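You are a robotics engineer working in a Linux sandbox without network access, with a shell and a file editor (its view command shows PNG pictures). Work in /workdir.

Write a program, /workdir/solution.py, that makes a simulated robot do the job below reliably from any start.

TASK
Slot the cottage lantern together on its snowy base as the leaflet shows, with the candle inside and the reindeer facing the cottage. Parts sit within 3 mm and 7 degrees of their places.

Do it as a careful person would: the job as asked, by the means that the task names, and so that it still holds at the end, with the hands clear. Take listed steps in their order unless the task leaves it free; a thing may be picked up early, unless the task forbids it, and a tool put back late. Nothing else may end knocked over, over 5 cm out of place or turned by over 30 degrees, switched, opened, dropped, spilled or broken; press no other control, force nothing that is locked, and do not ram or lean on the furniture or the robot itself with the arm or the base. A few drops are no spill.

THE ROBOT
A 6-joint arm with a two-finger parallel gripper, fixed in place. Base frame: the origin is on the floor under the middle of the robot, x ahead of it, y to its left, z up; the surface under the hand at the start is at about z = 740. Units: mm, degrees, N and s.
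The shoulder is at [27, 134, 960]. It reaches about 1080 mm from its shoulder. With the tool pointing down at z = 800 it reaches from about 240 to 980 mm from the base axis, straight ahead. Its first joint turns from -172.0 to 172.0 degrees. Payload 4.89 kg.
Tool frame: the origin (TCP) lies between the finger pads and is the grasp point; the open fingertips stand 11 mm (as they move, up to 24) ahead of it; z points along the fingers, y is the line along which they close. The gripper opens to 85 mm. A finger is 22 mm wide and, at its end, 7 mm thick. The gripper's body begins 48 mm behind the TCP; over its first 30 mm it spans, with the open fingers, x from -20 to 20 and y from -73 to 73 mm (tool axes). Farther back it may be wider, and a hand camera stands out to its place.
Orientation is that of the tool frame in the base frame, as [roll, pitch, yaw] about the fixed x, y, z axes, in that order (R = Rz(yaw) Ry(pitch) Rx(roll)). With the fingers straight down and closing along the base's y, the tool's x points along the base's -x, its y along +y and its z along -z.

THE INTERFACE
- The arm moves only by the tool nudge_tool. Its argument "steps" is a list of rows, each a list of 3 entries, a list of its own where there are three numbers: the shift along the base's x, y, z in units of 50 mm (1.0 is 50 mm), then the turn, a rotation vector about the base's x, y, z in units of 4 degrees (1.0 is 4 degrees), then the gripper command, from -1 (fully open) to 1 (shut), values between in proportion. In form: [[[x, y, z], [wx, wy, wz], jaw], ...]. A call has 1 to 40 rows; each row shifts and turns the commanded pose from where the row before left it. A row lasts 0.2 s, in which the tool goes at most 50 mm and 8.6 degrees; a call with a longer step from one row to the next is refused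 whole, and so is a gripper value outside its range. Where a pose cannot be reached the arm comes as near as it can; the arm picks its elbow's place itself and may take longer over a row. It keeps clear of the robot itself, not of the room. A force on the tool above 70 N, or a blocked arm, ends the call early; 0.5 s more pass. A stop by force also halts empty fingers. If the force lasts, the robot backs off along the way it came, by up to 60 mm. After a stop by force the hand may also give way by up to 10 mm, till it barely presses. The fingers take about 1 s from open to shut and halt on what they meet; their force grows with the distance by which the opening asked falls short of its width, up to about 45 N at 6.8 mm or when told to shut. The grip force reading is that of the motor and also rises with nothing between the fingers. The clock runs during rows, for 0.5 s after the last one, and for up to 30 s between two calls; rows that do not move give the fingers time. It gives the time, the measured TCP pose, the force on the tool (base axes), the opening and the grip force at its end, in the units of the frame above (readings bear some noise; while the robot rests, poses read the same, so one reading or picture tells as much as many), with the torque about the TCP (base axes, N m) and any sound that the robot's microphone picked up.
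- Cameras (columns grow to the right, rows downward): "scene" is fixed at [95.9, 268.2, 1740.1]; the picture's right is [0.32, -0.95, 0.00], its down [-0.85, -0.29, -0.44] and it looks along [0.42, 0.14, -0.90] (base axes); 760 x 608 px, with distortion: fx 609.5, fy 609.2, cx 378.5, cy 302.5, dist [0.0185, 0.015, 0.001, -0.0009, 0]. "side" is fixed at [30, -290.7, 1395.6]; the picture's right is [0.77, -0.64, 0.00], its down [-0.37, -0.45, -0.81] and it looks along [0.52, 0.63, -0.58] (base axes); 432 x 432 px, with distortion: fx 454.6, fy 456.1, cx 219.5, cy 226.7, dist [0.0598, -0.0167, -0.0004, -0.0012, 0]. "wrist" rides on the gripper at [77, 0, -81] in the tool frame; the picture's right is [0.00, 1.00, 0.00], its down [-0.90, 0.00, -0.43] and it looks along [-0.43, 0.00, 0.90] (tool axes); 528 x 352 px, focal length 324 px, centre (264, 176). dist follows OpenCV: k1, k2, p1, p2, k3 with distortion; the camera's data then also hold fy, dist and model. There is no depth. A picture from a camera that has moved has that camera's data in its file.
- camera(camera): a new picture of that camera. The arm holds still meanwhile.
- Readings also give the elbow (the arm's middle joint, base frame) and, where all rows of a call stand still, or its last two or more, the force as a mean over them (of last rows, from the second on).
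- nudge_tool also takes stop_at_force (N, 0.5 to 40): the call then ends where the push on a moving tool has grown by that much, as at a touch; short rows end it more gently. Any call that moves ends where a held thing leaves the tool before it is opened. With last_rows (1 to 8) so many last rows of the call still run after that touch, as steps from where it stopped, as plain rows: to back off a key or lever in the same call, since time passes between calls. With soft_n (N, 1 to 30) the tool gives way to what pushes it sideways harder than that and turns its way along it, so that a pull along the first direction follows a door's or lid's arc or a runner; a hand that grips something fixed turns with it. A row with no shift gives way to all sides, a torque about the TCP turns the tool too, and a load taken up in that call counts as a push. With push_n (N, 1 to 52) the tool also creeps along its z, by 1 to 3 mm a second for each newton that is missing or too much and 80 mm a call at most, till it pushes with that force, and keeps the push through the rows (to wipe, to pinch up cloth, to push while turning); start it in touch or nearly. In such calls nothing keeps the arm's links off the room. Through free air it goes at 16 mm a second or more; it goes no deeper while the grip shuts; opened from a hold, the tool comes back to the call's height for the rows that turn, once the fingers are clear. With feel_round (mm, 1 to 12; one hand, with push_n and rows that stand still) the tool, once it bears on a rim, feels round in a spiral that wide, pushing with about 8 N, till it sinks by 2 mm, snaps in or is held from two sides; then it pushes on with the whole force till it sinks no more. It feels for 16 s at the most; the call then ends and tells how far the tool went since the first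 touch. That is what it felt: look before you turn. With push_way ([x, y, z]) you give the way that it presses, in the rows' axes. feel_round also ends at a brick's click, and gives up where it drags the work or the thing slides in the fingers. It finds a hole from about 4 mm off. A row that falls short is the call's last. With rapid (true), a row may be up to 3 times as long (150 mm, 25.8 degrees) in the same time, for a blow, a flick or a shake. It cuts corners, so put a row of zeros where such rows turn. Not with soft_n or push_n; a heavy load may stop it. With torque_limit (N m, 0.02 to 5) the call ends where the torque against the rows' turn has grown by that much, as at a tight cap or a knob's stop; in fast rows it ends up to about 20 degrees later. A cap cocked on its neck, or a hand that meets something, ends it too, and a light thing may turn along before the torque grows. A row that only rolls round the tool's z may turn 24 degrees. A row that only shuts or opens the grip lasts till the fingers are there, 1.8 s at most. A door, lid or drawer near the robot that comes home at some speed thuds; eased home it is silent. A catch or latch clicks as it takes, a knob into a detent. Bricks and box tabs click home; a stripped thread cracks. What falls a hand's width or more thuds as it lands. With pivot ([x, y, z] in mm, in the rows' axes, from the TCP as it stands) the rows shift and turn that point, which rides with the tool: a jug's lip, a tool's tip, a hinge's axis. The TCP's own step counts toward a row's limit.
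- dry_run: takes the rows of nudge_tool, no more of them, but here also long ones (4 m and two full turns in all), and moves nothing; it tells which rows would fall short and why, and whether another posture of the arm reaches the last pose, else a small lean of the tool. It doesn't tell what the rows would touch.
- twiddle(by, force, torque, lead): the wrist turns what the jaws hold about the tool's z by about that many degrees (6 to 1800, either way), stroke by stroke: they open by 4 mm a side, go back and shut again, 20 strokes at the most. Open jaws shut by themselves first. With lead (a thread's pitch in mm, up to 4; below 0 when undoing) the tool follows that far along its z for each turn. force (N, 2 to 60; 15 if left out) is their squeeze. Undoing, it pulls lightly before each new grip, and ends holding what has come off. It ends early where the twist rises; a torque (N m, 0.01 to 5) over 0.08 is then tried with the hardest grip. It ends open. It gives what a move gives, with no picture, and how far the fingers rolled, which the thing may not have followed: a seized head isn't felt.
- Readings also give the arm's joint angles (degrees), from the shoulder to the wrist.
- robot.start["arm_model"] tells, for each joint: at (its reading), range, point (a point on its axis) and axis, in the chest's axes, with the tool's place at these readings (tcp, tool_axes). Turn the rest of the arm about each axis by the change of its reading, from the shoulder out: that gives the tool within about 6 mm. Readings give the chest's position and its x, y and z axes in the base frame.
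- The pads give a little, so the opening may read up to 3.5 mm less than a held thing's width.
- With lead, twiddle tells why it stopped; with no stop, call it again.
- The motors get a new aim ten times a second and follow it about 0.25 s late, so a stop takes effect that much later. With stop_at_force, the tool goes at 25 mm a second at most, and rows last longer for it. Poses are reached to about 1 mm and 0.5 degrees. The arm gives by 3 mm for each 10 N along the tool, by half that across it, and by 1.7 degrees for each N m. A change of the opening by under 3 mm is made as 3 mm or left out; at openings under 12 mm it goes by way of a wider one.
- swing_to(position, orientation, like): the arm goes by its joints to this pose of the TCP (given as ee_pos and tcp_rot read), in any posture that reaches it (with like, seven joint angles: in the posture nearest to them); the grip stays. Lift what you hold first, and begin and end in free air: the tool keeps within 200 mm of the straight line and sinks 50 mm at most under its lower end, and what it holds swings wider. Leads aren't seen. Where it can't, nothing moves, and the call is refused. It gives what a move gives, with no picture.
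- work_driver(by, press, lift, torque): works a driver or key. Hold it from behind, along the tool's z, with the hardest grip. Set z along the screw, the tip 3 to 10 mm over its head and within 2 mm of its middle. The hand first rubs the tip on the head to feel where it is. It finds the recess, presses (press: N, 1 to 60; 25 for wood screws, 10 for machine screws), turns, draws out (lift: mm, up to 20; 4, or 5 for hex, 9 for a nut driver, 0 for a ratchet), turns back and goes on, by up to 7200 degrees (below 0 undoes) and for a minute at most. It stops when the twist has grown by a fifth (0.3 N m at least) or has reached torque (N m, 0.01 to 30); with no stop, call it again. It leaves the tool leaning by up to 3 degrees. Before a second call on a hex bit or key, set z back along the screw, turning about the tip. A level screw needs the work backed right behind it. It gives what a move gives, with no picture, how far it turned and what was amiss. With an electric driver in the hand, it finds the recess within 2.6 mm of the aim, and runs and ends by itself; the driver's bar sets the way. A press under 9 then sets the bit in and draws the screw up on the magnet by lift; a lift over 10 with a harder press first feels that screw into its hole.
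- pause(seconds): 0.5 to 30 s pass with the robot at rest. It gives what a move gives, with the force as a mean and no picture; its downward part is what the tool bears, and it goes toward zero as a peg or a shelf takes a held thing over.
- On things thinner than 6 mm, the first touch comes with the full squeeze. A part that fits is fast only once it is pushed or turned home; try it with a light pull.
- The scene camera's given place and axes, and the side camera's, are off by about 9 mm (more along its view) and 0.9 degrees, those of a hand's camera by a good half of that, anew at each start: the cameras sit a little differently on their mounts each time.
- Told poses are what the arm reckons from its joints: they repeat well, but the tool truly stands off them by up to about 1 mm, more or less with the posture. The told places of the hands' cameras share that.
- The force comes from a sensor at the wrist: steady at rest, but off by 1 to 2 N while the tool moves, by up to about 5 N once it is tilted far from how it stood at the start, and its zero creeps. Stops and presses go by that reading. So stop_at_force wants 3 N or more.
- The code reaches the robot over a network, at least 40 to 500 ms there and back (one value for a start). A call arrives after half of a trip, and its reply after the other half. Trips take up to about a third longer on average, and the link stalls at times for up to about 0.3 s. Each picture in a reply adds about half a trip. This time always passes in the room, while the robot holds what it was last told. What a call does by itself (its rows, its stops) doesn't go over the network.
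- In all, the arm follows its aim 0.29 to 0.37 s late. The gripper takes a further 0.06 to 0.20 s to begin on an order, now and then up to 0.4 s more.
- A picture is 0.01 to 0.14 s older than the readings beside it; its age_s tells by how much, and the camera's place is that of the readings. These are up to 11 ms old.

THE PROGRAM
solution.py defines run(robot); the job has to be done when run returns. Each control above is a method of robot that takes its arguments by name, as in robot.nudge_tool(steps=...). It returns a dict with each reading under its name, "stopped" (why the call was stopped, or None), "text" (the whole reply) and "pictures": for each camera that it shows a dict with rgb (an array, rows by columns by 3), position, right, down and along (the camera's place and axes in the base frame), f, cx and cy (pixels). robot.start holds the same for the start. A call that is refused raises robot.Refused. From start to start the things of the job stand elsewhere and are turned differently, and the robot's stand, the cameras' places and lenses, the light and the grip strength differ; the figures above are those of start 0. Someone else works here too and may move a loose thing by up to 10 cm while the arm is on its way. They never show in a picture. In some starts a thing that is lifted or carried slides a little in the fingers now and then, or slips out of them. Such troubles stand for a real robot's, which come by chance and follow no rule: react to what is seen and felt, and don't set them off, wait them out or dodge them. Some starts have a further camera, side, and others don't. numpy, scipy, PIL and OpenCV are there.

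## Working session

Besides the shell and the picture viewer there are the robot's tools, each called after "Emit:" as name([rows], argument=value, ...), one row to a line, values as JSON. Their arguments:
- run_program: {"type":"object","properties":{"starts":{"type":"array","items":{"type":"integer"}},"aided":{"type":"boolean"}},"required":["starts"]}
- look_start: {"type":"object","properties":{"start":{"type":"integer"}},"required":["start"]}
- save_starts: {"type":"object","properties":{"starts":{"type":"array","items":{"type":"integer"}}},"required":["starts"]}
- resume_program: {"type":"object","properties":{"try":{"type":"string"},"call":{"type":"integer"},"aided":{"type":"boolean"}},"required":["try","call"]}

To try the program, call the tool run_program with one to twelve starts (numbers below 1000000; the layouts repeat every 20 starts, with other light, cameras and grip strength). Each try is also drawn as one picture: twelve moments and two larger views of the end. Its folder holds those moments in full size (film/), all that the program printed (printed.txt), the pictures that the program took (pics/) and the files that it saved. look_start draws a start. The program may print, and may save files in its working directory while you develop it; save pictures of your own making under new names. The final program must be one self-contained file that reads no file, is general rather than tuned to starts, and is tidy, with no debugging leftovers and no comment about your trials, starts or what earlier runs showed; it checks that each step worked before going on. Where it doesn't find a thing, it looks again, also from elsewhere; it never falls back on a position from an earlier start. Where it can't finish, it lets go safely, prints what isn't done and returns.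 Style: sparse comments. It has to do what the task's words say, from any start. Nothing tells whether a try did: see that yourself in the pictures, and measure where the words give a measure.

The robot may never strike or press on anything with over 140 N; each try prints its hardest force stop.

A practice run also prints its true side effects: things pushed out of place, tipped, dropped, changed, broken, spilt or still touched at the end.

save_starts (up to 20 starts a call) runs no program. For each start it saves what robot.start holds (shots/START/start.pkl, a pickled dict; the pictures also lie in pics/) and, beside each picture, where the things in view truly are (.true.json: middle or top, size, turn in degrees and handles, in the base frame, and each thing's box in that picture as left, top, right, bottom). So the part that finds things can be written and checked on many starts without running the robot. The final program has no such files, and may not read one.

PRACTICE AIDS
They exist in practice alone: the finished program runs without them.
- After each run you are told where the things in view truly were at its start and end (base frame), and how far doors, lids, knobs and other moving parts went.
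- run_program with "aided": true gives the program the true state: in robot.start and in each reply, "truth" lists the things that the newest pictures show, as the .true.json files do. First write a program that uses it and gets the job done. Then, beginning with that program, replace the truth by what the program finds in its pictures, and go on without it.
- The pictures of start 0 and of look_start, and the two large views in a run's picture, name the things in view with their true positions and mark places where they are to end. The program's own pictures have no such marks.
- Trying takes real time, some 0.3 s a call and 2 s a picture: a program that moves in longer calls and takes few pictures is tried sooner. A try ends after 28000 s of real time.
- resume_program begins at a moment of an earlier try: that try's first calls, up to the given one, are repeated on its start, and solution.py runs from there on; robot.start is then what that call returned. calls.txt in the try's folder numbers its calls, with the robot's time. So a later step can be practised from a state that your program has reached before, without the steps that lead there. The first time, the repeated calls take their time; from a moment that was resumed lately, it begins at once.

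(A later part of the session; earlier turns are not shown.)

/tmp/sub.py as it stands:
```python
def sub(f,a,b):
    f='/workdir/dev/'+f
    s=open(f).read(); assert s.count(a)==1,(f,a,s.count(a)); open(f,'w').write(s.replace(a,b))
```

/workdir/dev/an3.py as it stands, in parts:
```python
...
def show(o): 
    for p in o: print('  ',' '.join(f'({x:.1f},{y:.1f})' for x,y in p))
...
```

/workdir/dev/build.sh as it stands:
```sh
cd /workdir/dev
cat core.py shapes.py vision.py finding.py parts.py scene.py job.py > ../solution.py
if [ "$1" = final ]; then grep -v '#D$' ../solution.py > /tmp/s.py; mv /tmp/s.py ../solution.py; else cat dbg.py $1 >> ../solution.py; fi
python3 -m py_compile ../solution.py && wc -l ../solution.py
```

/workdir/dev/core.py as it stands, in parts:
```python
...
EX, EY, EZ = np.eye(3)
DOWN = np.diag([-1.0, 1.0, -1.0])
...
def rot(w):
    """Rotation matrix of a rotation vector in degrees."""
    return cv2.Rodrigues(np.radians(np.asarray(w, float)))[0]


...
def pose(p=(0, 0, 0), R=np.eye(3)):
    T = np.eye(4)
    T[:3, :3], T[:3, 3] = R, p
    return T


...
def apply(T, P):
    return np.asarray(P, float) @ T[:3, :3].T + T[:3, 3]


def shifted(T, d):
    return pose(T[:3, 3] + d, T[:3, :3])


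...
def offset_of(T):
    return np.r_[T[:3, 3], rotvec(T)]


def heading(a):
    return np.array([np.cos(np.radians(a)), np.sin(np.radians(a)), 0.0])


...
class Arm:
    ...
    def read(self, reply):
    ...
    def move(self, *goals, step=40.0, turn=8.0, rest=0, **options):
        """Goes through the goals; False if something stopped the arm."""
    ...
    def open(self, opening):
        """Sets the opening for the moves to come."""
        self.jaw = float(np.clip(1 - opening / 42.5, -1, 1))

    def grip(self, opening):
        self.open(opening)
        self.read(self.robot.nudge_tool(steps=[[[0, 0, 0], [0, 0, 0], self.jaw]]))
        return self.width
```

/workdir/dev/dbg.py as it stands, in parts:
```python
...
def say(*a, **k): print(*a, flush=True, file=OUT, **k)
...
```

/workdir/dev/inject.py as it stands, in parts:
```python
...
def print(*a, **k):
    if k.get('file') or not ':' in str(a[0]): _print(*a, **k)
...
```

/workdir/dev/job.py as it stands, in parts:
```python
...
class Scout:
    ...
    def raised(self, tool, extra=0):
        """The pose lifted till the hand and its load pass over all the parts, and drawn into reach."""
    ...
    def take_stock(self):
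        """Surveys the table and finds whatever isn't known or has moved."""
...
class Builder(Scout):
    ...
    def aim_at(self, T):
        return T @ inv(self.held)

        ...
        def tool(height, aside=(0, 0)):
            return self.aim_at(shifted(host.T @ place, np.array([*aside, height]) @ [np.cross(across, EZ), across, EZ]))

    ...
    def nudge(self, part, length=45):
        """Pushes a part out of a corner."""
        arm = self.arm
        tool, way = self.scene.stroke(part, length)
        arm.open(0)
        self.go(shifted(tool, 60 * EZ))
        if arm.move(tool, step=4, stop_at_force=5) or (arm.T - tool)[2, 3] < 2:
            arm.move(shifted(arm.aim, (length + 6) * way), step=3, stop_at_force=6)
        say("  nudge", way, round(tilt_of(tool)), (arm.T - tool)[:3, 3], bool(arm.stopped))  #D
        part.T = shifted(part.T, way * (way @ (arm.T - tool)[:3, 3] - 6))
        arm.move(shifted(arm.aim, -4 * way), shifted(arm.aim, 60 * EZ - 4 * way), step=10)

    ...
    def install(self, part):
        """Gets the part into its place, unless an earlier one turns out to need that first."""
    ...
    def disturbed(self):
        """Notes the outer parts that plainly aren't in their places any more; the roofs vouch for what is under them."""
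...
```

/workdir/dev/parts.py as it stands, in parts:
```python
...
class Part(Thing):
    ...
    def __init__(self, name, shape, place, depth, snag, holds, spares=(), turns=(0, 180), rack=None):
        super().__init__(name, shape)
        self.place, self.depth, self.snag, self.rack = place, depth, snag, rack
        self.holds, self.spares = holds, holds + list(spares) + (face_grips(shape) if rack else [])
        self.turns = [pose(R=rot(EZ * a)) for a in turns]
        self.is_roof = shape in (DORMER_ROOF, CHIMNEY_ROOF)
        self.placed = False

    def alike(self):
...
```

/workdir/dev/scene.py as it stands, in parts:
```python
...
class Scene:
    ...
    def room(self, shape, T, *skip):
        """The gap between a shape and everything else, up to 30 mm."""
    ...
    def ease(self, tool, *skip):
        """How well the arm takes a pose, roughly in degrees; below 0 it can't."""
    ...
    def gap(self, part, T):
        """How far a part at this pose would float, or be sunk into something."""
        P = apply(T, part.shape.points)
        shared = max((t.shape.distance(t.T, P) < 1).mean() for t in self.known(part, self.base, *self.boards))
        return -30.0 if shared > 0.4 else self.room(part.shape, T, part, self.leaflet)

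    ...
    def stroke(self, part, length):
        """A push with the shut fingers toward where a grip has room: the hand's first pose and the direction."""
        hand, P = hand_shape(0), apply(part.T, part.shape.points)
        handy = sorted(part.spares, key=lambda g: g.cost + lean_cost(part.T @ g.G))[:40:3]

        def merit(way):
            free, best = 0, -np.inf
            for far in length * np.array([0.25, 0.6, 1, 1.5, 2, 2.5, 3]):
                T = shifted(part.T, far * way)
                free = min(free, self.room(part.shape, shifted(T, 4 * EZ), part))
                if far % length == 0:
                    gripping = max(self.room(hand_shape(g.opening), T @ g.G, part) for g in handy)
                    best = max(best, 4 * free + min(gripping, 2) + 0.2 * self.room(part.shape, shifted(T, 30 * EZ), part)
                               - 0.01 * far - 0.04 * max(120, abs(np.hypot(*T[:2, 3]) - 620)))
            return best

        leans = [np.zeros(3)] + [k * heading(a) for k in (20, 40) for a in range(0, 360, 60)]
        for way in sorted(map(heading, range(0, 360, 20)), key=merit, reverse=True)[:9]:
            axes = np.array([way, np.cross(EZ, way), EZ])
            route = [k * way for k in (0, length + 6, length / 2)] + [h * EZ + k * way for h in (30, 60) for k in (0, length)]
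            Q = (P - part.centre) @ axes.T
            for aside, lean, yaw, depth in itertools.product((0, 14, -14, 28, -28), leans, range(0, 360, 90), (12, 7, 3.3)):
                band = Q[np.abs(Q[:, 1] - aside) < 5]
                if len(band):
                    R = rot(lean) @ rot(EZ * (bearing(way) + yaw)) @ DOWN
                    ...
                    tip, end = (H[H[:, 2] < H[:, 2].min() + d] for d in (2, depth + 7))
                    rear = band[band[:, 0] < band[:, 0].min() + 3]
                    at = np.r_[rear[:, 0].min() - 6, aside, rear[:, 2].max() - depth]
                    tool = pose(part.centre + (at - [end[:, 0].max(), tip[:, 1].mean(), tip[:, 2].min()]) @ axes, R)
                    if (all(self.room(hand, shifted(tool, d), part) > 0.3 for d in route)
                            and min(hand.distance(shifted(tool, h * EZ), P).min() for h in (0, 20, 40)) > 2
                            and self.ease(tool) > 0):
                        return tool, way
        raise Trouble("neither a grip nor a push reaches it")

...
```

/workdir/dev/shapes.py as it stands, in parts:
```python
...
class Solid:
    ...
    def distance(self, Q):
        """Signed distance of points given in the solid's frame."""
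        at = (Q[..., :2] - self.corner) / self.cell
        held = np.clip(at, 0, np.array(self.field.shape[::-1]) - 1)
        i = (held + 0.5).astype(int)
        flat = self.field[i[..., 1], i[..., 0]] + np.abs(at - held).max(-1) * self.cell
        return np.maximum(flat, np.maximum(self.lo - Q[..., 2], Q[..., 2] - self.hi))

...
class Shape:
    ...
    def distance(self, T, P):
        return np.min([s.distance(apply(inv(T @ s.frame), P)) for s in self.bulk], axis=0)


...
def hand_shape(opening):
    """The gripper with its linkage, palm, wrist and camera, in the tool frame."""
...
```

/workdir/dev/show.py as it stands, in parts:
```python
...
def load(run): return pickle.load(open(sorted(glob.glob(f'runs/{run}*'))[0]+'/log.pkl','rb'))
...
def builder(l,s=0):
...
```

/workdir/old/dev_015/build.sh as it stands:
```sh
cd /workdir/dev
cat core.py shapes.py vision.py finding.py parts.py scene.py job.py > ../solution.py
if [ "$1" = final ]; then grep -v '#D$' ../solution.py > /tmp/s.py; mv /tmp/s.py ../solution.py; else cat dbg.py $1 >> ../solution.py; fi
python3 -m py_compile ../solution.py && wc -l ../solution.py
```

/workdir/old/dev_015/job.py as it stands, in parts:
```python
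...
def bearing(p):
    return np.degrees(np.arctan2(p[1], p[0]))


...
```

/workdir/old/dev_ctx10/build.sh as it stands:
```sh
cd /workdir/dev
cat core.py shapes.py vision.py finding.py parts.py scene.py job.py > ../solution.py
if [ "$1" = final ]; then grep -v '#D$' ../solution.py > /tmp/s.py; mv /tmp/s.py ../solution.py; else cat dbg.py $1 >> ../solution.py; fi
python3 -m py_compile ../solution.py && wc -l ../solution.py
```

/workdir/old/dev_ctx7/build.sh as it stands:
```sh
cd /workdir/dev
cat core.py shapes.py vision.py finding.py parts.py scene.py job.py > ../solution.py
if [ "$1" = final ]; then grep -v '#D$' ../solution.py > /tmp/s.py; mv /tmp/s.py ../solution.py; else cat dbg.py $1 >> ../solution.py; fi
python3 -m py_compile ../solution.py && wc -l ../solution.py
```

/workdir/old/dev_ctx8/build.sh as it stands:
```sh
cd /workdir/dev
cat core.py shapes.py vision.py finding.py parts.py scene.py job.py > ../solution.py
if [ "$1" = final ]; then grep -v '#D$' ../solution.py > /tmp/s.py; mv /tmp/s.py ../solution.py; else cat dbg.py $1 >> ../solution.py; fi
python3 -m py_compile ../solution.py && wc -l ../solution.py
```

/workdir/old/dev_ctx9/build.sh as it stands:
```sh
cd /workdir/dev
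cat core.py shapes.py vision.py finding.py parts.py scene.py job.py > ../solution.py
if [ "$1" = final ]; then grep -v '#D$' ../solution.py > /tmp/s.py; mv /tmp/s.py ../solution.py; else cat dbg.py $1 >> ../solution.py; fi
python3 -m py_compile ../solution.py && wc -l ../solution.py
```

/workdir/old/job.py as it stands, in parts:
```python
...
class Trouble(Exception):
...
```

Emit:
resume_program(try="044_start116", call=190, aided=true)

```text
start 116: the program ran to its end; ended at 737 s after 108 calls; force stops 0; side effects: none; picture: runs/046_start116/film.png
truly, at the start (base frame, mm): snowy base middle [565.0, 216.0, 748.0], turned 67.0 degrees; battery candle middle [515.0, -179.0, 781.0], turned -67.0 degrees; door gable middle [677.0, 439.0, 796.0], turned -89.0 degrees; window gable middle [674.0, 569.0, 796.0], turned -89.0 degrees; side wall middle [622.0, 568.0, 772.0], turned -89.0 degrees; side wall middle [625.0, 438.0, 772.0], turned -89.0 degrees; dormer roof middle [491.0, 561.0, 766.0], turned -176.0 degrees; chimney roof middle [488.0, 446.0, 772.0], turned -5.0 degrees; tabbed fir half middle [671.0, 14.0, 787.0], turned -91.0 degrees; pointed fir half middle [670.0, -74.0, 789.0], turned -91.0 degrees; reindeer middle [668.0, -159.0, 783.0], turned -91.0 degrees; picket fence middle [600.0, -23.0, 764.0], turned -91.0 degrees; picket fence middle [599.0, -123.0, 764.0], turned -91.0 degrees; wall board middle [594.0, 502.0, 747.0], turned -89.0 degrees
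truly, at the end (base frame, mm): snowy base middle [565.0, 216.0, 748.0], turned 67.0 degrees; battery candle middle [535.0, 193.0, 770.0], turned -28.0 degrees; door gable middle [566.0, 181.0, 797.0], turned 67.0 degrees; window gable middle [509.0, 205.0, 798.0], turned 67.0 degrees; side wall middle [623.0, 568.0, 772.0], turned -89.0 degrees; side wall middle [509.0, 91.0, 751.0], turned 165.0 degrees; dormer roof middle [491.0, 561.0, 766.0], turned -176.0 degrees; chimney roof middle [488.0, 446.0, 772.0], turned -5.0 degrees; tabbed fir half middle [671.0, 14.0, 787.0], turned -91.0 degrees; pointed fir half middle [670.0, -74.0, 789.0], turned -91.0 degrees; reindeer middle [668.0, -159.0, 783.0], turned -91.0 degrees; picket fence middle [600.0, -23.0, 764.0], turned -91.0 degrees; picket fence middle [599.0, -123.0, 764.0], turned -91.0 degrees; garden board middle [600.0, -73.0, 747.0], turned -91.0 degrees; cottage lantern leaflet middle [899.0, 177.0, 873.0], turned -82.0 degrees; wall board middle [594.0, 502.0, 747.0], turned -89.0 degrees
Stopped: the left wall isn't in its place. Not in place: left wall, right wall, dormer roof, chimney roof, tabbed fir half, pointed fir half, reindeer, left fence, right fence.
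placed 3 clock 735
```

```bash
cd /workdir; cat runs/046_start116/log.txt | cut -c1-220; sed -n 770,845p old/solution_final2.py
```

```text
#0 476s #1 481s #2 484s #3 488s #4 491s #5 495s #6 499s 
left wall
#7 505s   base 0.94 187 [-0.1 -0.2  0.   0.   0.   0.1]
  sight 0.31 414 [-11.1   6.2  -0.1   0.6   0.1   0.2]
#8 510s   base 0.94 313 [-0.2  0.1  0.1 -0.   0.  -0.1]
  sight 0.27 848 [ 6.8  6.8 -0.1  0.5 -0.2 -0.7]
#9 514s #10 518s #11 523s   spot [501.  96. 748.] left wall 0.84/1279
  found left wall [516.5 118.2 744.6  76.5 -12.7 -10.5] 77 ('err', array([-0.2, -0.4, -0. ]), 77)
#12 547s   sight 0.88 464 [-0.2  0.3 -0.1  0.3  0.  -0.2]
#13 551s   sight 0.89 888 [-0.   0.   0.  -0.1 -0.  -0. ]
  nudge [-0.9 -0.3  0. ] 40 [-47.7 -17.4  -0.1] False
#14 583s   sight 0.24 463 [ 9.8 -4.1  0.4 -2.9 -3.   3.1]
#15 588s   sight 0.22 889 [ 5.4  4.8  0.9  0.8 -1.3 -0. ]
#16 592s #17 596s #18 601s   spot [501.  96. 748.] left wall 0.84/1207
  found left wall [516.5 118.  744.6  76.5 -12.8 -10.5] 77 ('err', array([-0.3, -0.5, -0. ]), 77)
#19 624s   sight 0.86 468 [ 0.2 -0.3 -0.6  0.8  0.   0. ]
#20 628s   sight 0.87 898 [-0.2  0.6  0.4 -0.4  0.  -0.2]
  nudge [-0.9 -0.3  0. ] 40 [-46.8 -17.6   0.3] False
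#21 659s   sight 0.26 474 [ 5.4  3.1  2.4  0.7 -1.   0.4]
#22 664s   sight 0.22 895 [ 7.7  5.   2.2 -3.3 -1.  -4.7]
#23 668s #24 672s #25 677s   spot [501.  93. 748.] left wall 0.81/1207
  found left wall [516.6 118.1 744.7  76.9 -12.8 -10.5] 78 ('err', array([-0.1, -0.5, -0.2]), 77)
#26 700s   sight 0.89 465 [-0.6  0.3 -0.  -0.2  0.  -0.1]
#27 704s   sight 0.9 878 [ 0.2 -0.1 -0.1  0.  -0.1  0.1]
  nudge [-0.9 -0.3  0. ] 40 [-46.2 -16.4  -0.6] False
    half = int(1.5 * shape.radius / cell) + reach + 2
    plane = mid + cell * (np.dstack(np.mgrid[-half:half + 1, -half:half + 1])[..., ::-1] @ axes[:, :2].T)
    uv = view.project(plane)
    free = cv2.erode(sample(unexplained(view, others), uv), np.ones((2, 2)))[..., None]
    field = edge_field(sample(cv2.GaussianBlur(view.rgb, (0, 0), 1.0), uv), 0.3) * free
    field = (cv2.GaussianBlur(field, (0, 0), 1.0) - cv2.GaussianBlur(field, (0, 0), 4)) * free
    maps = np.array([field @ np.float32(heading(30 * k)[:2]) for k in range(12)])
    windows = np.lib.stride_tricks.sliding_window_view(maps, (2 * reach + 1,) * 2, (1, 2))
    spins = np.array([rot(EZ * a) for a in range(0, 360, 5)])
    hull, found = np.vstack([s.corners() for s in shape.bulk]) - shape.middle, []
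    for d in directions(9):
        R = rot(swing_of(EZ, d))
        e = shape.shown(shape.middle - distance * d)
        e = e[np.unique(np.round(e[:, :3] @ R.T / 3) @ [1, 1000, 0], return_index=True)[1]]
        weight = np.sqrt(len(e))
        e = e[np.linspace(0, len(e) - 1, 90).astype(int)]
        Q, along = (e[:, :3] - shape.middle) @ R.T, e[:, 3:6] @ R.T
        for k, S in enumerate(spins):
            turn = axes @ S @ R
            depth = (spot[2] - (hull @ turn[2]).min() - eye[2]) / way[2]
            at = (Q @ S.T)[:, :2] * (distance / cell / np.maximum(depth + Q[:, 2:], distance / 1.5))
            col, row = np.round(at).astype(int).T + half - reach
            kind = np.round(np.arctan2(along[:, 1], along[:, 0]) * 12 / np.pi + k / 3 + 6).astype(int) % 12
            scores = windows[kind, row, col].sum(0)
            i, j = np.unravel_index(scores.argmax(), scores.shape)
            found.append((weight * scores[i, j], turn, depth, plane[half - reach + i, half - reach + j] - eye))
    best = []
    for _, turn, depth, ray in sorted(found, key=lambda f: -f[0])[:20 * keep]:
        turn = rot(swing_of(unit(ray), way)) @ turn
        T = pose(eye + depth * unit(ray) - turn @ shape.middle, turn)
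        if all(np.abs(shape.distance(S, apply(T, shape.points[::7]))).max() > 6 for S in best):
            best.append(T)
            if len(best) == keep:
                break
    return best


def find_at(shape, spot, views, others, gap):
    """The best match of a part near the spot. gap tells how far a pose floats or is sunk into things."""
    def ranked(matches):
        return sorted(matches, key=lambda m: -m.worth)

    sigma, rough = np.array([20] * 5 + [0.1 if shape is CANDLE else 20]), []
    for view in views:
        singles = (fit(shape, T, [view], sigma / 4, others, (4, 2.5, 1.5)) for T in tumbled(shape, spot, view, others, 40))
        for single in ranked(singles)[:6]:
            ray = unit(apply(single.T, shape.middle) - view.cam[:3, 3])
            guesses = [shifted(single.T, d * ray) for d in (-20, -10, 0, 10, 20)]
            rough += ranked(fit(shape, T, views, sigma, others, (7, 3)) for T in guesses)[:1]
    fine = (fit(shape, m.T, views, sigma, others, (4, 3, 2, 1.5, 1.5)) for m in ranked(rough)[:8])
    return next((m for m in ranked(fine) if abs(gap(m.T)) < 5), Match(None))


# ---------------------------------------------------------------- the kit

HALF_TURN = pose(R=rot(EZ * 180))


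class Thing:
    def __init__(self, name, shape):
        self.name, self.shape, self.T = name, shape, None

    @property
    def centre(self):
        return apply(self.T, self.shape.middle)


def lift_of(tool):
    """The steepest way up that runs between the pads."""
    return unit(EZ - tool[2, 1] * tool[:3, 1])


class Grip:
    """G: the tool's pose in the part's frame. A pinch holds a plate's edges with the pads' corners."""

    def __init__(self, G, width, cost=0.0, pinch=False):
```

```bash
cd /workdir; cat dev/show.py | head -30; sed -n '/^def linkage/,/^class/p' old/solution_final2.py | head -60; cat dev/chain.py | head -50; cat dev/cover.py | head -60
```

```text
exec(open('/workdir/dev/env.py').read())
SH={t.name:t.shape for t in Scene(None).things}
def load(run): return pickle.load(open(sorted(glob.glob(f'runs/{run}*'))[0]+'/log.pkl','rb'))
def vw(l): return View(l['pic'],l.get('lens',CAM0),l['width'],l['mount'])
def items(l,names=None):
    d=dict(l['things'])
    if l['load']: d[l['load']]=l['T']@l['held']
    return [(SH[n],T) for n,T in d.items() if T is not None and (names is None or n in names)]
def raw(l,scale=1,gamma=0.7): return cv2.resize((255*(l['pic']['rgb'][::-1,::-1,:3]/255)**gamma).astype(np.uint8),None,fx=scale,fy=scale,interpolation=cv2.INTER_CUBIC)
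if __name__=='__main__' and len(sys.argv)>2 and sys.argv[0].endswith('show.py'):
    L=load(sys.argv[1]); idx=eval(sys.argv[2]); mode=sys.argv[3] if len(sys.argv)>3 else 'raw'
    cols=2 if len(idx)<=6 else 3; sc=1.5 if cols==2 else 1
    grid([raw(L[i],sc) if mode=='raw' else cv2.resize(draw(vw(L[i]),items(L[i])),None,fx=sc/2,fy=sc/2,interpolation=cv2.INTER_AREA) for i in idx],cols,labels=[f"{i} {L[i]['tag']}" for i in idx])
def builder(l,s=0):
    class R: start=pickle.load(open(f'shots/{s}/start.pkl','rb'))
    j=Builder(R); j.scene.table=l['table']; j.mount[:]=l['mount']
    for t in j.scene.things: t.T=l['things'][t.name]
    for p in j.scene.parts: p.placed=p.name in l['placed']
    j.scene.top=type('t',(),dict(outline=np.array([[290,-420],[1080,860]])))
    j.P={p.name:p for p in j.scene.parts}
    return j
def linkage(opening):
    """The angle of the fingers' links, and how far their tips stand ahead of the TCP."""
    a = np.arccos((opening / 2 - 5.5) / 57.5) - np.arctan2(44, 37)
    return a, 37 * np.sin(a) + 44 * np.cos(a) - 33


@functools.lru_cache(None)
def hand_shape(opening):
    """The gripper with its linkage, palm, wrist and camera, in the tool frame."""
    w, (a, tip) = opening / 2, linkage(opening)
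    knee = np.array([30.6 + 31.7 * np.cos(a - 0.12), -83.6 + 31.7 * np.sin(a - 0.12)])
    pad = [(w, tip), (w + 7.5, tip), (w + 7.5, tip - 38), (w, tip - 38)]
    back = [(w + 7, tip - 1), (w + 11, tip - 1), (w + 14, tip - 8), (w + 17, tip - 40), (w + 33, tip - 48),
            knee + (7, 0), knee + (0, -10), (20, -85), (8, -78), (w + 2, tip - 46), (w + 7, tip - 38)]
    link = [(w + 2, tip - 41), (w + 13, tip - 39), (24, -72), (8, -80)]
    solids = []
    for side in (1, -1):
        frame = pose(R=np.array([EY * side, EZ, EX * side]).T)
        solids += [Solid([outline], -half, half, frame, 4, 0.5) for outline, half in ((pad, 11), (back, 12), (link, 19))]
    body = [Solid([arc(0, 0, r, 0, 345)], lo, hi, spacing=10, cell=2) for r, lo, hi in ((43, -150, -65), (55, -290, -150))]
    lens = Solid([[(30, -92), (62, -88), (101, -67), (113, -92), (75, -118), (30, -112)]], -26, 26, UPRIGHT, 6, 1)
    return Shape(*solids, plain=body + [lens])


# ---------------------------------------------------------------- seeing

def edge_field(rgb, blur):
    """Edge direction as a doubled angle, scaled by a soft measure of the contrast."""
    img = cv2.GaussianBlur(rgb, (0, 0), 0.7)
    gx, gy = (cv2.Sobel(img, cv2.CV_32F, dx, 1 - dx, scale=1 / 8) for dx in (1, 0))
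    z = np.dstack([(gx * gx - gy * gy).mean(2), (2 * gx * gy).mean(2)])
    size = np.linalg.norm(z, axis=2, keepdims=True) + 1e-6
    return cv2.GaussianBlur(z / size * np.minimum(1, np.sqrt(np.sqrt(size) / 25)) * size / (size + 3), (0, 0), blur)


def sample(img, uv):
    uv = uv.astype(np.float32)
    return cv2.remap(img, uv[..., 0], uv[..., 1], cv2.INTER_LINEAR, borderMode=cv2.BORDER_CONSTANT)


def place_of(picture):
    u, _, v = np.linalg.svd(np.array([picture["right"], picture["down"], picture["along"]], float).T)
    return pose(picture["position"], u @ v)


class View:
exec(open('/workdir/dev/show.py').read())
def chain(j,p):
    sc=j.scene; out=[]
    for _ in range(5):
        t0=time.time(); plan=sc.last_move(p)
        if plan: out.append('final w%d %d/%d %.0fs'%(plan[1].width,tilt_of(plan[0]@plan[1].G),tilt_of(plan[2]@plan[1].G),time.time()-t0)); break
        d=sc.detour(p,list(sc.rests(p)))
        if not d: out.append('NONE %.0fs'%(time.time()-t0)); break
        plan,sl=d; out.append('%s t%d w%d %d/%d %.0fs'%('slot' if sl else 'rest',np.degrees(np.arccos(plan[2][2,2])),plan[1].width,tilt_of(plan[0]@plan[1].G),tilt_of(plan[2]@plan[1].G),time.time()-t0)); p.T=plan[2]
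    return ' > '.join(out)
if __name__=='__main__':
  for run,i,n in (('018_start7',22,'candle'),('018_start2',134,'chimney roof'),('018_start10',70,'dormer roof'),('018_start2',68,'right wall'),('018_start2',75,'right wall')):
    L=load(run); l=L[i]; j=builder(l,int(run.split('start')[1])); p=j.P[n]
    print(run,n,len(p.spares),chain(j,p),flush=True)
exec(open('/workdir/dev/show.py').read())
def settle(j,p,T,rng):
    sc=j.scene; P0=p.shape.points[::3]-p.shape.middle; near=[t for t in sc.known(p,sc.leaflet) if np.linalg.norm(t.centre-apply(T,p.shape.middle))<t.shape.radius+90]
    def rest(R,c):
        P=P0@R.T+[c[0],c[1],0]; z=sc.table+135-P[:,2].min()
        for _ in range(60):
            Q=P+z*EZ; d=min([Q[:,2].min()-sc.table]+[t.shape.distance(t.T,Q).min() for t in near])
            if d<0.15: break
            z-=d
        return z
    R,c=T[:3,:3],apply(T,p.shape.middle); z=rest(R,c)
    for s in np.linspace(14,0.5,110):
        S=rot(np.r_[rng.normal(0,s,2),0])@R; w=rest(S,c)
        if w<z: R,z=S,w
    return pose([c[0],c[1],z],R)@pose(-p.shape.middle)
def chain(j,p,rng):
    sc=j.scene; out=[]; t0=time.time()
    for _ in range(8):
        plan=sc.last_move(p)
        if plan: out.append('F%d'%plan[1].width); return True,'>'.join(out)+' %.0fs'%(time.time()-t0)
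        d=sc.detour(p,list(sc.rests(p)))
        if d:
            plan,sl=d; out.append('%s%d/%d'%('s' if sl else 'r',np.degrees(np.arccos(plan[2][2,2])),plan[1].width)); p.T=plan[2]
            if not sl and p.is_roof: p.T=settle(j,p,p.T,rng) if p.T[2,2]<0 else pose(np.r_[p.T[:2,3],apply(p.T,p.shape.points)[:,2].min()+3],rot(swing_of(EZ,p.T[:3,2]))@p.T[:3,:3])
        else:
            try: tool,way=sc.stroke(p,45)
            except Trouble: out.append('STUCK'); break
            out.append('p%d'%bearing(way)); p.T=settle(j,p,shifted(p.T,45*way),rng)
    return False,'FAIL '+'>'.join(out)+' %.0fs'%(time.time()-t0)
if sys.argv[0].endswith('cover.py'):
  import collections; CASES=[]; tally=collections.Counter()
  names=sys.argv[1].split(',')
  for run in sys.argv[2:]:
    L=load(run); s=int(run.split('start')[1]); rng=np.random.default_rng(s)
    for n in [n for n in SH if any(k in n for k in names) and 'board' not in n]:
        l=next(l for l in L if l['tag']=='sight'); l['placed']=[]; j=builder(l,s%20); p=j.P[n]
        for q in j.scene.parts[:j.scene.parts.index(p)]: q.placed,q.T=True,j.scene.base.T@q.place
        a=p.centre; b=(j.scene.base.T@p.place)[:3,3]
        for k in range(3):
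            c=a+rng.uniform(0,0.9)*(b-a)+rng.normal(0,25,3)
            R=rot(EY*rng.choice([155,205])) if p.is_roof else rot(EX*rng.choice([-90,90]))
            p.T=T0=settle(j,p,pose(c,rot(EZ*rng.uniform(0,360))@R)@pose(-p.shape.middle),rng)
            head='%s %s t%d %s'%(s,n,tilt_of(p.T),(p.centre-[0,0,j.scene.table]).round())
            ok,txt=chain(j,p,rng); CASES.append((run,n,T0,ok)); tally[n.split()[-1],ok]+=1
            print(head,txt,flush=True)
  print(sorted(tally.items()))
  pickle.dump(CASES,open('/tmp/cases_%s.pkl'%sys.argv[2],'wb'))
```

```bash
cd /workdir; cat > /tmp/a1.py <<'E'
exec(open('/workdir/dev/show.py').read())
L=load('046_start116'); l=L[14]; l=dict(l); l['things']=dict(L[13]['things'])
j=builder(l,16); p=j.P['left wall']; sc=j.scene
t0=time.time(); tool,way=sc.stroke(p,45); print(time.time()-t0, way, offset_of(tool), tool[:3,:3].round(2).tolist())
hand=hand_shape(0); P=apply(p.T,p.shape.points); axes=np.array([way,np.cross(EZ,way),EZ])
print('corners',((apply(p.T,[(x,y,z) for x in (-42,42) for y in (-2,2) for z in (0,58.6)])-p.centre)@axes.T).round(1))
H=(apply(tool,hand.points)-p.centre)@axes.T; print('tip',H[H[:,2]<H[:,2].min()+2].round(1))
for d in range(0,52,4):
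    T=shifted(tool,d*way); print(d, round(hand.distance(T,P).min(),1), round(p.shape.distance(p.T,apply(T,hand.points)).min(),1))
E
python3 /tmp/a1.py
```

```text
5.2918477058410645 [-0.9 -0.3  0. ] [674.7 139.  771.6 -24.6 139.3  17.6] [[-0.74, -0.38, 0.56], [-0.23, 0.92, 0.32], [-0.63, 0.11, -0.77]]
corners [[ 17.9 -46.9 -10.3]
 [ 51.2  -0.4   2.1]
 [ 17.5 -47.7  -6.4]
 [ 50.9  -1.2   6. ]
 [-50.9   1.2  -6. ]
 [-17.5  47.7   6.4]
 [-51.2   0.4  -2.1]
 [-17.9  46.9  10.3]]
tip [[-179.2    2.8   -4.4]
 [-179.4    6.5   -4.8]
 [-178.5   16.1   -4.4]
 [-179.7   14.    -5.6]
 [-179.5   10.3   -5.2]
 [-181.2   15.9   -4.7]
 [-177.4   20.3   -4.9]
 [-178.4   17.4   -5.9]
 [-180.    19.5   -4.8]
 [-177.    15.7   -4.1]
 [-179.9   15.5   -4.4]]
0 8.8 8.2
4 7.2 6.4
8 5.4 5.5
12 4.2 4.0
16 2.8 2.8
20 1.0 1.6
24 -0.4 0.0
28 -1.8 -0.8
32 0.0 -1.2
36 -0.4 -1.4
40 -1.3 -1.7
44 -2.2 -2.0
48 -2.6 -1.7
```

```bash
cd /workdir; python3 - <<'E'
exec(open('/tmp/sub.py').read())
s=open('/workdir/dev/scene.py').read()
a=s.index("        leans = [np.zeros(3)] + [k * heading(a) for k in (20, 40)")
b=s.index("        raise Trouble(\"neither a grip nor a push reaches it\")")
new='''        def gap(tool, shifts):
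            return min(hand.distance(shifted(tool, d), P).min() for d in shifts)

        tried = [way for at, way in part.pushes if np.linalg.norm(at - part.centre) < 8]
        ways = [way for way in map(heading, range(0, 360, 20)) if all(way @ other < 0.99 for other in tried)]
        leans = [np.zeros(3)] + [k * heading(a) for k in (20, 40) for a in range(0, 360, 60)]
        for way in sorted(ways, key=merit, reverse=True)[:9]:
            axes = np.array([way, np.cross(EZ, way), EZ])
            route = [k * way for k in (0, length + 6, length / 2)] + [h * EZ + k * way for h in (30, 60) for k in (0, length)]
            Q = (P - part.centre) @ axes.T
            for aside, lean, yaw, depth in itertools.product((0, 14, -14, 28, -28), leans, range(0, 360, 90), (12, 7, 3.3)):
                band = Q[np.abs(Q[:, 1] - aside) < 5]
                if len(band):
                    R = rot(lean) @ rot(EZ * (bearing(way) + yaw)) @ DOWN
                    H = fingers @ (axes @ R).T
                    tip, end = (H[H[:, 2] < H[:, 2].min() + d] for d in (2, depth + 7))
                    rear = band[band[:, 0] < band[:, 0].min() + 3]
                    at = np.r_[rear[:, 0].min() - 6, aside, rear[:, 2].max() - depth]
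                    tool = pose(part.centre + (at - [end[:, 0].max(), tip[:, 1].mean(), tip[:, 2].min()]) @ axes, R)
                    if (all(self.room(hand, shifted(tool, d), part) > 0.3 for d in route)
                            and gap(tool, np.outer((0, 20, 40), EZ)) > 2 and gap(tool, np.outer((10, 15, 20), way)) < -1
                            and self.ease(tool) > 0):
                        return tool, way
'''
open('/workdir/dev/scene.py','w').write(s[:a]+new+s[b:])
sub('scene.py','''        hand, P = hand_shape(0), apply(part.T, part.shape.points)
''','''        hand, P = hand_shape(0), apply(part.T, part.shape.points)
        fingers = hand.points[hand.points[:, 2] > -20]
''')
sub('parts.py','''        self.placed = False
''','''        self.placed, self.pushes = False, []
''')
sub('job.py','''        tool, way = self.scene.stroke(part, length)
''','''        tool, way = self.scene.stroke(part, length)
        part.pushes.append((part.centre, way))
''')
E
python3 /tmp/a1.py; nproc
```

```text
8.014296293258667 [-1.  0.  0.] [ 569.9   86.8  773.5 -121.9  121.9  -29.4] [[-0.03, -0.95, 0.3], [-0.98, -0.03, -0.17], [0.17, -0.3, -0.94]]
corners [[ 32.8 -38.  -10.3]
 [ 48.2  17.2   2.1]
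 [ 32.8 -38.8  -6.4]
 [ 48.2  16.3   6. ]
 [-48.2 -16.3  -6. ]
 [-32.8  38.8   6.4]
 [-48.2 -17.2  -2.1]
 [-32.8  38.   10.3]]
tip [[-61.   -2.9  -2.7]
 [-63.4  -2.6  -3.9]
 [-67.   -2.7  -2.8]
 [-61.6  -0.8  -4.1]
 [-61.5   2.9  -3.5]
 [-61.4   6.5  -2.9]
 [-56.8  -3.9  -3.3]
 [-59.9  -3.7  -4.1]
 [-57.9  -1.7  -4.4]
 [-57.8   2.3  -3.7]
 [-57.7   6.2  -3. ]
 [-61.8  -1.8  -3.2]
 [-61.7   2.2  -2.5]]
0 6.6 5.8
4 3.5 3.5
8 0.5 0.8
12 -1.7 -1.2
16 -3.0 -1.2
20 -3.5 -1.6
24 -3.5 -1.5
28 -3.5 -1.5
32 -3.0 -1.7
36 -3.0 -1.7
40 -3.0 -1.9
44 -2.5 -2.0
48 -3.0 -2.0
2
```

```bash
cd /workdir; python3 dev/resume.py 045_start116 37 'left wall,right wall' "ST['things']['left wall'] = pose((520, 110, 760)).tolist()"; bash dev/build.sh x5.py
```

```text
call ['163', '401.2', 's', 'camera']
1802 ../solution.py
```

Emit:
resume_program(try="044_start116", call=190, aided=true)

```text
start 116: the program ran to its end; ended at 984 s after 208 calls; force stops 0; side effects: none; picture: runs/047_start116/film.png
truly, at the start (base frame, mm): snowy base middle [565.0, 216.0, 748.0], turned 67.0 degrees; battery candle middle [515.0, -179.0, 781.0], turned -67.0 degrees; door gable middle [677.0, 439.0, 796.0], turned -89.0 degrees; window gable middle [674.0, 569.0, 796.0], turned -89.0 degrees; side wall middle [622.0, 568.0, 772.0], turned -89.0 degrees; side wall middle [625.0, 438.0, 772.0], turned -89.0 degrees; dormer roof middle [491.0, 561.0, 766.0], turned -176.0 degrees; chimney roof middle [488.0, 446.0, 772.0], turned -5.0 degrees; tabbed fir half middle [671.0, 14.0, 787.0], turned -91.0 degrees; pointed fir half middle [670.0, -74.0, 789.0], turned -91.0 degrees; reindeer middle [668.0, -159.0, 783.0], turned -91.0 degrees; picket fence middle [600.0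, -23.0, 764.0], turned -91.0 degrees; picket fence middle [599.0, -123.0, 764.0], turned -91.0 degrees; wall board middle [594.0, 502.0, 747.0], turned -89.0 degrees
truly, at the end (base frame, mm): snowy base middle [565.0, 216.0, 748.0], turned 67.0 degrees; battery candle middle [535.0, 193.0, 770.0], turned -28.0 degrees; door gable middle [566.0, 181.0, 797.0], turned 67.0 degrees; window gable middle [507.0, 205.0, 797.0], turned 67.0 degrees; side wall middle [551.0, 228.0, 785.0], turned 157.0 degrees; side wall middle [521.0, 158.0, 786.0], turned -23.0 degrees; dormer roof middle [489.0, 561.0, 766.0], turned -177.0 degrees; chimney roof middle [486.0, 447.0, 772.0], turned -6.0 degrees; tabbed fir half middle [671.0, 14.0, 787.0], turned -91.0 degrees; pointed fir half middle [669.0, -74.0, 789.0], turned -91.0 degrees; reindeer middle [668.0, -159.0, 783.0], turned -91.0 degrees; picket fence middle [600.0, -23.0, 764.0], turned -91.0 degrees; picket fence middle [599.0, -123.0, 764.0], turned -91.0 degrees; garden board middle [599.0, -73.0, 747.0], turned -91.0 degrees; wall board middle [592.0, 502.0, 747.0], turned -89.0 degrees; cottage lantern leaflet middle [899.0, 177.0, 873.0], turned -82.0 degrees
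placed 5 clock 982
```

```bash
cd /workdir; cat runs/047_start116/log.txt | cut -c1-200; cat dev/inject.py
```

```text
#0 474s #1 478s #2 482s #3 486s #4 490s #5 494s #6 498s 
left wall
#7 502s   base 0.93 187 [-0.2 -0.   0.   0.  -0.   0.1]
  sight 0.32 419 [-2.7  6.1  0.  -0.5 -0.   1.9]
#8 508s   base 0.94 306 [-0.1 -0.1  0.1 -0.  -0.  -0.1]
  sight 0.29 849 [ 6.1  8.4  0.3  1.1  0.5 -1.9]
#9 511s #10 516s #11 520s   spot [501.  93. 748.] left wall 0.84/1265
  found left wall [ 516.6  118.1  744.7  -17.6 -105.8  132.2] 78 ('err', array([-0.2, -0.5, -0. ]), 77)
#12 543s   sight 0.89 464 [ 0.4 -0.2  0.1  0.1 -0.1 -0.1]
#13 547s   sight 0.89 879 [-0.3  0.3 -0.2 -0.   0.   0.2]
  nudge [-1.  0.  0.] 20 [-31.8  -0.1   0.1] True
#14 586s   sight 0.8 478 [-8.8 -0.  -3.  -0.  -1.5 -0.2]
#15 590s   sight 0.84 916 [-0.   0.1  0.   0.4 -0.  -0. ]
  nudge [-1.  0.  0.] 20 [-51.2  -0.3   0. ] False
#16 623s   sight 0.39 474 [-3.4 -5.3 -1.9  2.9 -1.8  1.4]
#17 627s   sight 0.39 951 [-4.9 -0.1 -3.7  0.6 -2.1 -1.7]
#18 631s #19 637s #20 642s   spot [456.  93. 748.] left wall 0.88/1246
  found left wall [457.8 121.8 742.9  76.1  -2.7  -2.7] 76 ('err', array([ 0. , -0.6, -0.1]), 76)
#21 666s   sight 0.81 479 [ 0.  -0.3 -0.2  0.2  0.2 -0. ]
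#22 671s   sight 0.86 964 [ 0.   0.   0.1 -0.6 -0.2  0. ]
#23 679s   alone 0.91
  near [ 0.  -0.1 -0.  -0.  -0.   0.1] tilt 29 grip 58.6 True [-8.  21.  29.3]
  pinch False [-2.6  0.6  2.1] [ 0.2 -0.7 -0.9] [ 0.   0.  -2.2]
  grip 58.8 force [-3.5  1.3  4.1] err [-0.1 -0.3  0.2 -0.1 -0.1 -0.2]
  out [ 0.  0.  0. -0.  0. -0.] [ 0.3  3.9 15.5] [-3.5  1.3  4.1]
#24 693s   load 0.94 422 [-0.1 -0.1 -0.1 -0.2  0.  -0. ]
  rest 1 True (array([626.4, 407.5, 786.1, -70.2,  68.8,  70.1]), 65)
#25 702s   load 0.93 404 [-1.1 -0.   1.2 -0.   4.2  0.3]
  wall board 0.79 113 [-0.6  0.  -0.1 -0.  -0.  -0.2]
#26 712s   load 0.95 406 [ 0.  0. -0.  0.  0.  0.]
  wall board 1.0 114 [ 0.3 -0.1  0.1  0.  -0.   0.1]
  seat (0, 0) [-20.6  -0.3   0.1  -0.4  -0.2  -0. ] -> [ 1.   0.3 -0.5 -0.4 -0.2 -0. ] F [-2.5  1.6  1.3] True
#27 740s   sight 0.94 381 [ 0.3  0.6 -1.1 -0.2 -0.3  0.8]
#28 745s   sight 0.94 768 [ 0.9 -1.   0.6 -0.1  0.1  0.2]
#29 756s   alone 0.83
  near [-0.   0.2 -0.   0.2  0.   0.3] tilt 45 grip 4 False [-21.8   0.   51.1]
  grip 4.0 force [-0.2  0.6  2.4] err [-0.7  0.  -0.2  0.1 -0.1  0.1]
  out [-0.   1.4  0.   0.9 -0.   0.9] [ 0.  0. 16.] [-0.2  0.6  2.4]
#30 767s   rest 1 True (array([625.7, 437.1, 744.2,  -0.1,   0. ,  91.1]), 45)
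#31 773s   wall board 0.97 143 [ 0.5 -1.8 -0.2  0.  -0.  -0.2]
#32 783s   wall board 0.9 164 [-0.2  0.1 -0.2  0.  -0.  -0.1]
  seat (0, 0) [-0.3 -0.3 21.1  0.   0.1  0.1] -> [-0.2 -0.3 -0.5 -0.  -0.4 -0. ] F [-1.5  1.   0. ] True
#33 806s   sight 0.94 374 [-0.5 -0.3 -0.3 -0.2 -0.1 -0. ]
#34 811s   alone 0.91
  near [-0.2  0.6  0.2  0.4  0.1 -0. ] tilt 0 grip 4 False [ 0.   0.  54.4]
  grip 4.0 force [-0.6  1.   1.1] err [-0.4  0.3 -0.9  0.2 -0.2 -0.1]
  out [-0.   0.2  0.   0.2  0.   0. ] [ 0.  0. 16.] [-0.6  1.   1.1]
#35 824s   base 0.96 238 [ 0.1 -0.1 -0.2  0.   0.  -0. ]
#36 834s   base 0.98 201 [ 0.1  0.  -0.2 -0.   0.   0. ]
  seat (0, 0) [-0.1 -0.4 68.6 -0.1 -0.1 -0.2] -> [ 0.1 -0.2 30.6 -0.1 -0.2 -0.2] F [-1.5  0.8  1.5] True
  seat (0, 0.8) [ 0.3  0.9 95.2 -0.1 -0.2 -0.2] -> [-0.1  0.6  0.9 -0.1 -0.1 -0.2] F [-1.7  1.   1.3] True
#37 901s   base 0.97 279 [ 0.1  0.   0.1 -0.  -0.   0. ]
  sight 0.88 391 [ 0.5  0.3  0.2  0.3 -0.1  0.1]

right wall
#38 908s   sight 0.95 360 [-0.1 -1.9  0.2  0.1  0.1 -0.4]
#39 916s   alone 0.9
  near [-0.1  0.4  0.1  0.5  0.1 -0. ] tilt 0 grip 4 False [ 0.   0.  54.4]
  grip 4.0 force [-2.3  1.   1.3] err [ 0.3 -0.1 -0.2  0.2 -0.3  0.1]
  out [-0.   0.6  0.   0.6  0.   0. ] [ 0.  0. 16.] [-2.3  1.   1.3]
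#40 934s   base 0.92 244 [-0.2  0.4  0.  -0.   0.  -0.1]
#41 943s   base 0.93 216 [ 0.1 -0.1  0.1 -0.   0.   0.1]
  seat (0, 0) [-0.2 -0.4 68.1  0.3 -0.3 -0.1] -> [-0.3 -0.1  0.7  0.3 -0.3 -0.1] F [-1.1  0.9  1.3] True
#42 982s   base 0.9 222 [-0.1  0.  -0.   0.   0.  -0. ]
  sight 0.87 319 [-0.5  0.2  0.2  0.  -0.  -0.2]

import random
PATIENCE = 5
_put, _install = Builder.put, Builder.install
DONE = set()
def put(self, part, host, place):
    rnd = random.Random(str(self.robot.start['ee_pos']) + part.name + SEED)
    if part.name not in DONE and rnd.random() < CHANCE.get(part.name.split()[-1], 0.75):
        DONE.add(part.name)
        high = pose((-15, 0, 70)) if part.is_roof else pose((0, 0, part.depth + 35))
        a, b = self.raised(self.arm.aim), self.raised(self.aim_at(self.scene.base.T @ place @ high))
        path = self.arm.path(a, [b], 15, 4); k = int(rnd.uniform(0.1, 1) * (len(path) - 1))
        self.arm.move(a); self.arm.move(path[k]); least, self.arm.least = self.arm.least, None
        self.arm.open(self.grip.width + 15); self.arm.move(path[min(k + 3, len(path) - 1)], step=15)
        say('INJECT', part.name, k, len(path)); self.arm.least = least; self.arm.grip(0)
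    return _put(self, part, host, place)
def install(self, part):
    lost = {p.name for p in self.scene.parts[:self.scene.parts.index(part)] if not p.placed}
    if ('wall' in part.name or part.is_roof) and lost & {'door gable', 'window gable'} or 'pointed' in part.name and 'tabbed fir half' in lost: return
    try: _install(self, part)
    except Trouble as e:
        print('FAILED', part.name); say('FAILED', part.name)
        if self.load: raise
Builder.put, Builder.install = put, install
_disturbed = Builder.disturbed
Builder.disturbed = lambda self: _disturbed(self) if all(p.placed for p in self.scene.parts) else []
_print = print
def print(*a, **k):
    if k.get('file') or not ':' in str(a[0]): _print(*a, **k)
SEED = 'c'
CHANCE = {'candle': 0.8}
```

```bash
cd /workdir; cat > dev/inject.py <<'E'

import random
_put = Builder.put
DONE = set()
def put(self, part, host, place):
    rnd = random.Random(str(self.robot.start['ee_pos']) + part.name + SEED)
    if part.name not in DONE and rnd.random() < CHANCE.get(part.name.split()[-1], 0.5):
        DONE.add(part.name)
        high = pose((-15, 0, 70)) if part.is_roof else pose((0, 0, part.depth + 35))
        a, b = self.raised(self.arm.aim), self.raised(self.aim_at(self.scene.base.T @ place @ high))
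        path = self.arm.path(a, [b], 15, 4); k = int(rnd.uniform(0.25, 1) * (len(path) - 1))
        self.arm.move(a); self.arm.move(path[k]); least, self.arm.least = self.arm.least, None
        self.arm.open(self.grip.width + 15); self.arm.move(path[min(k + 3, len(path) - 1)], step=15)
        say('INJECT', part.name, k, len(path)); self.arm.least = least; self.arm.grip(0)
    DONE.add(part.name)
    return _put(self, part, host, place)
def build(self):
    self.arm.move(shifted(self.arm.aim, EZ * max(0, 1070 - self.arm.aim[2, 3])))
    self.take_stock()
    parts, lost = self.scene.parts, set()
    for _ in range(24):
        part = next((p for p in parts if not p.placed and p.name not in lost), None)
        if part is None:
            if not self.disturbed(): return
            continue
        if ('wall' in part.name or part.is_roof) and lost & {'door gable', 'window gable'} or 'pointed' in part.name and 'tabbed fir half' in lost:
            lost.add(part.name); continue
        say('\n' + part.name)
        try: self.install(part)
        except Trouble:
            print('FAILED', part.name); say('FAILED', part.name); lost.add(part.name)
            if self.load: raise
Builder.put, Builder.build = put, build
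_print = print
def print(*a, **k):
    if k.get('file') or not ':' in str(a[0]): _print(*a, **k)
SEED = 'd'
CHANCE = {}
E
bash dev/build.sh inject.py
```

```text
1822 ../solution.py
```

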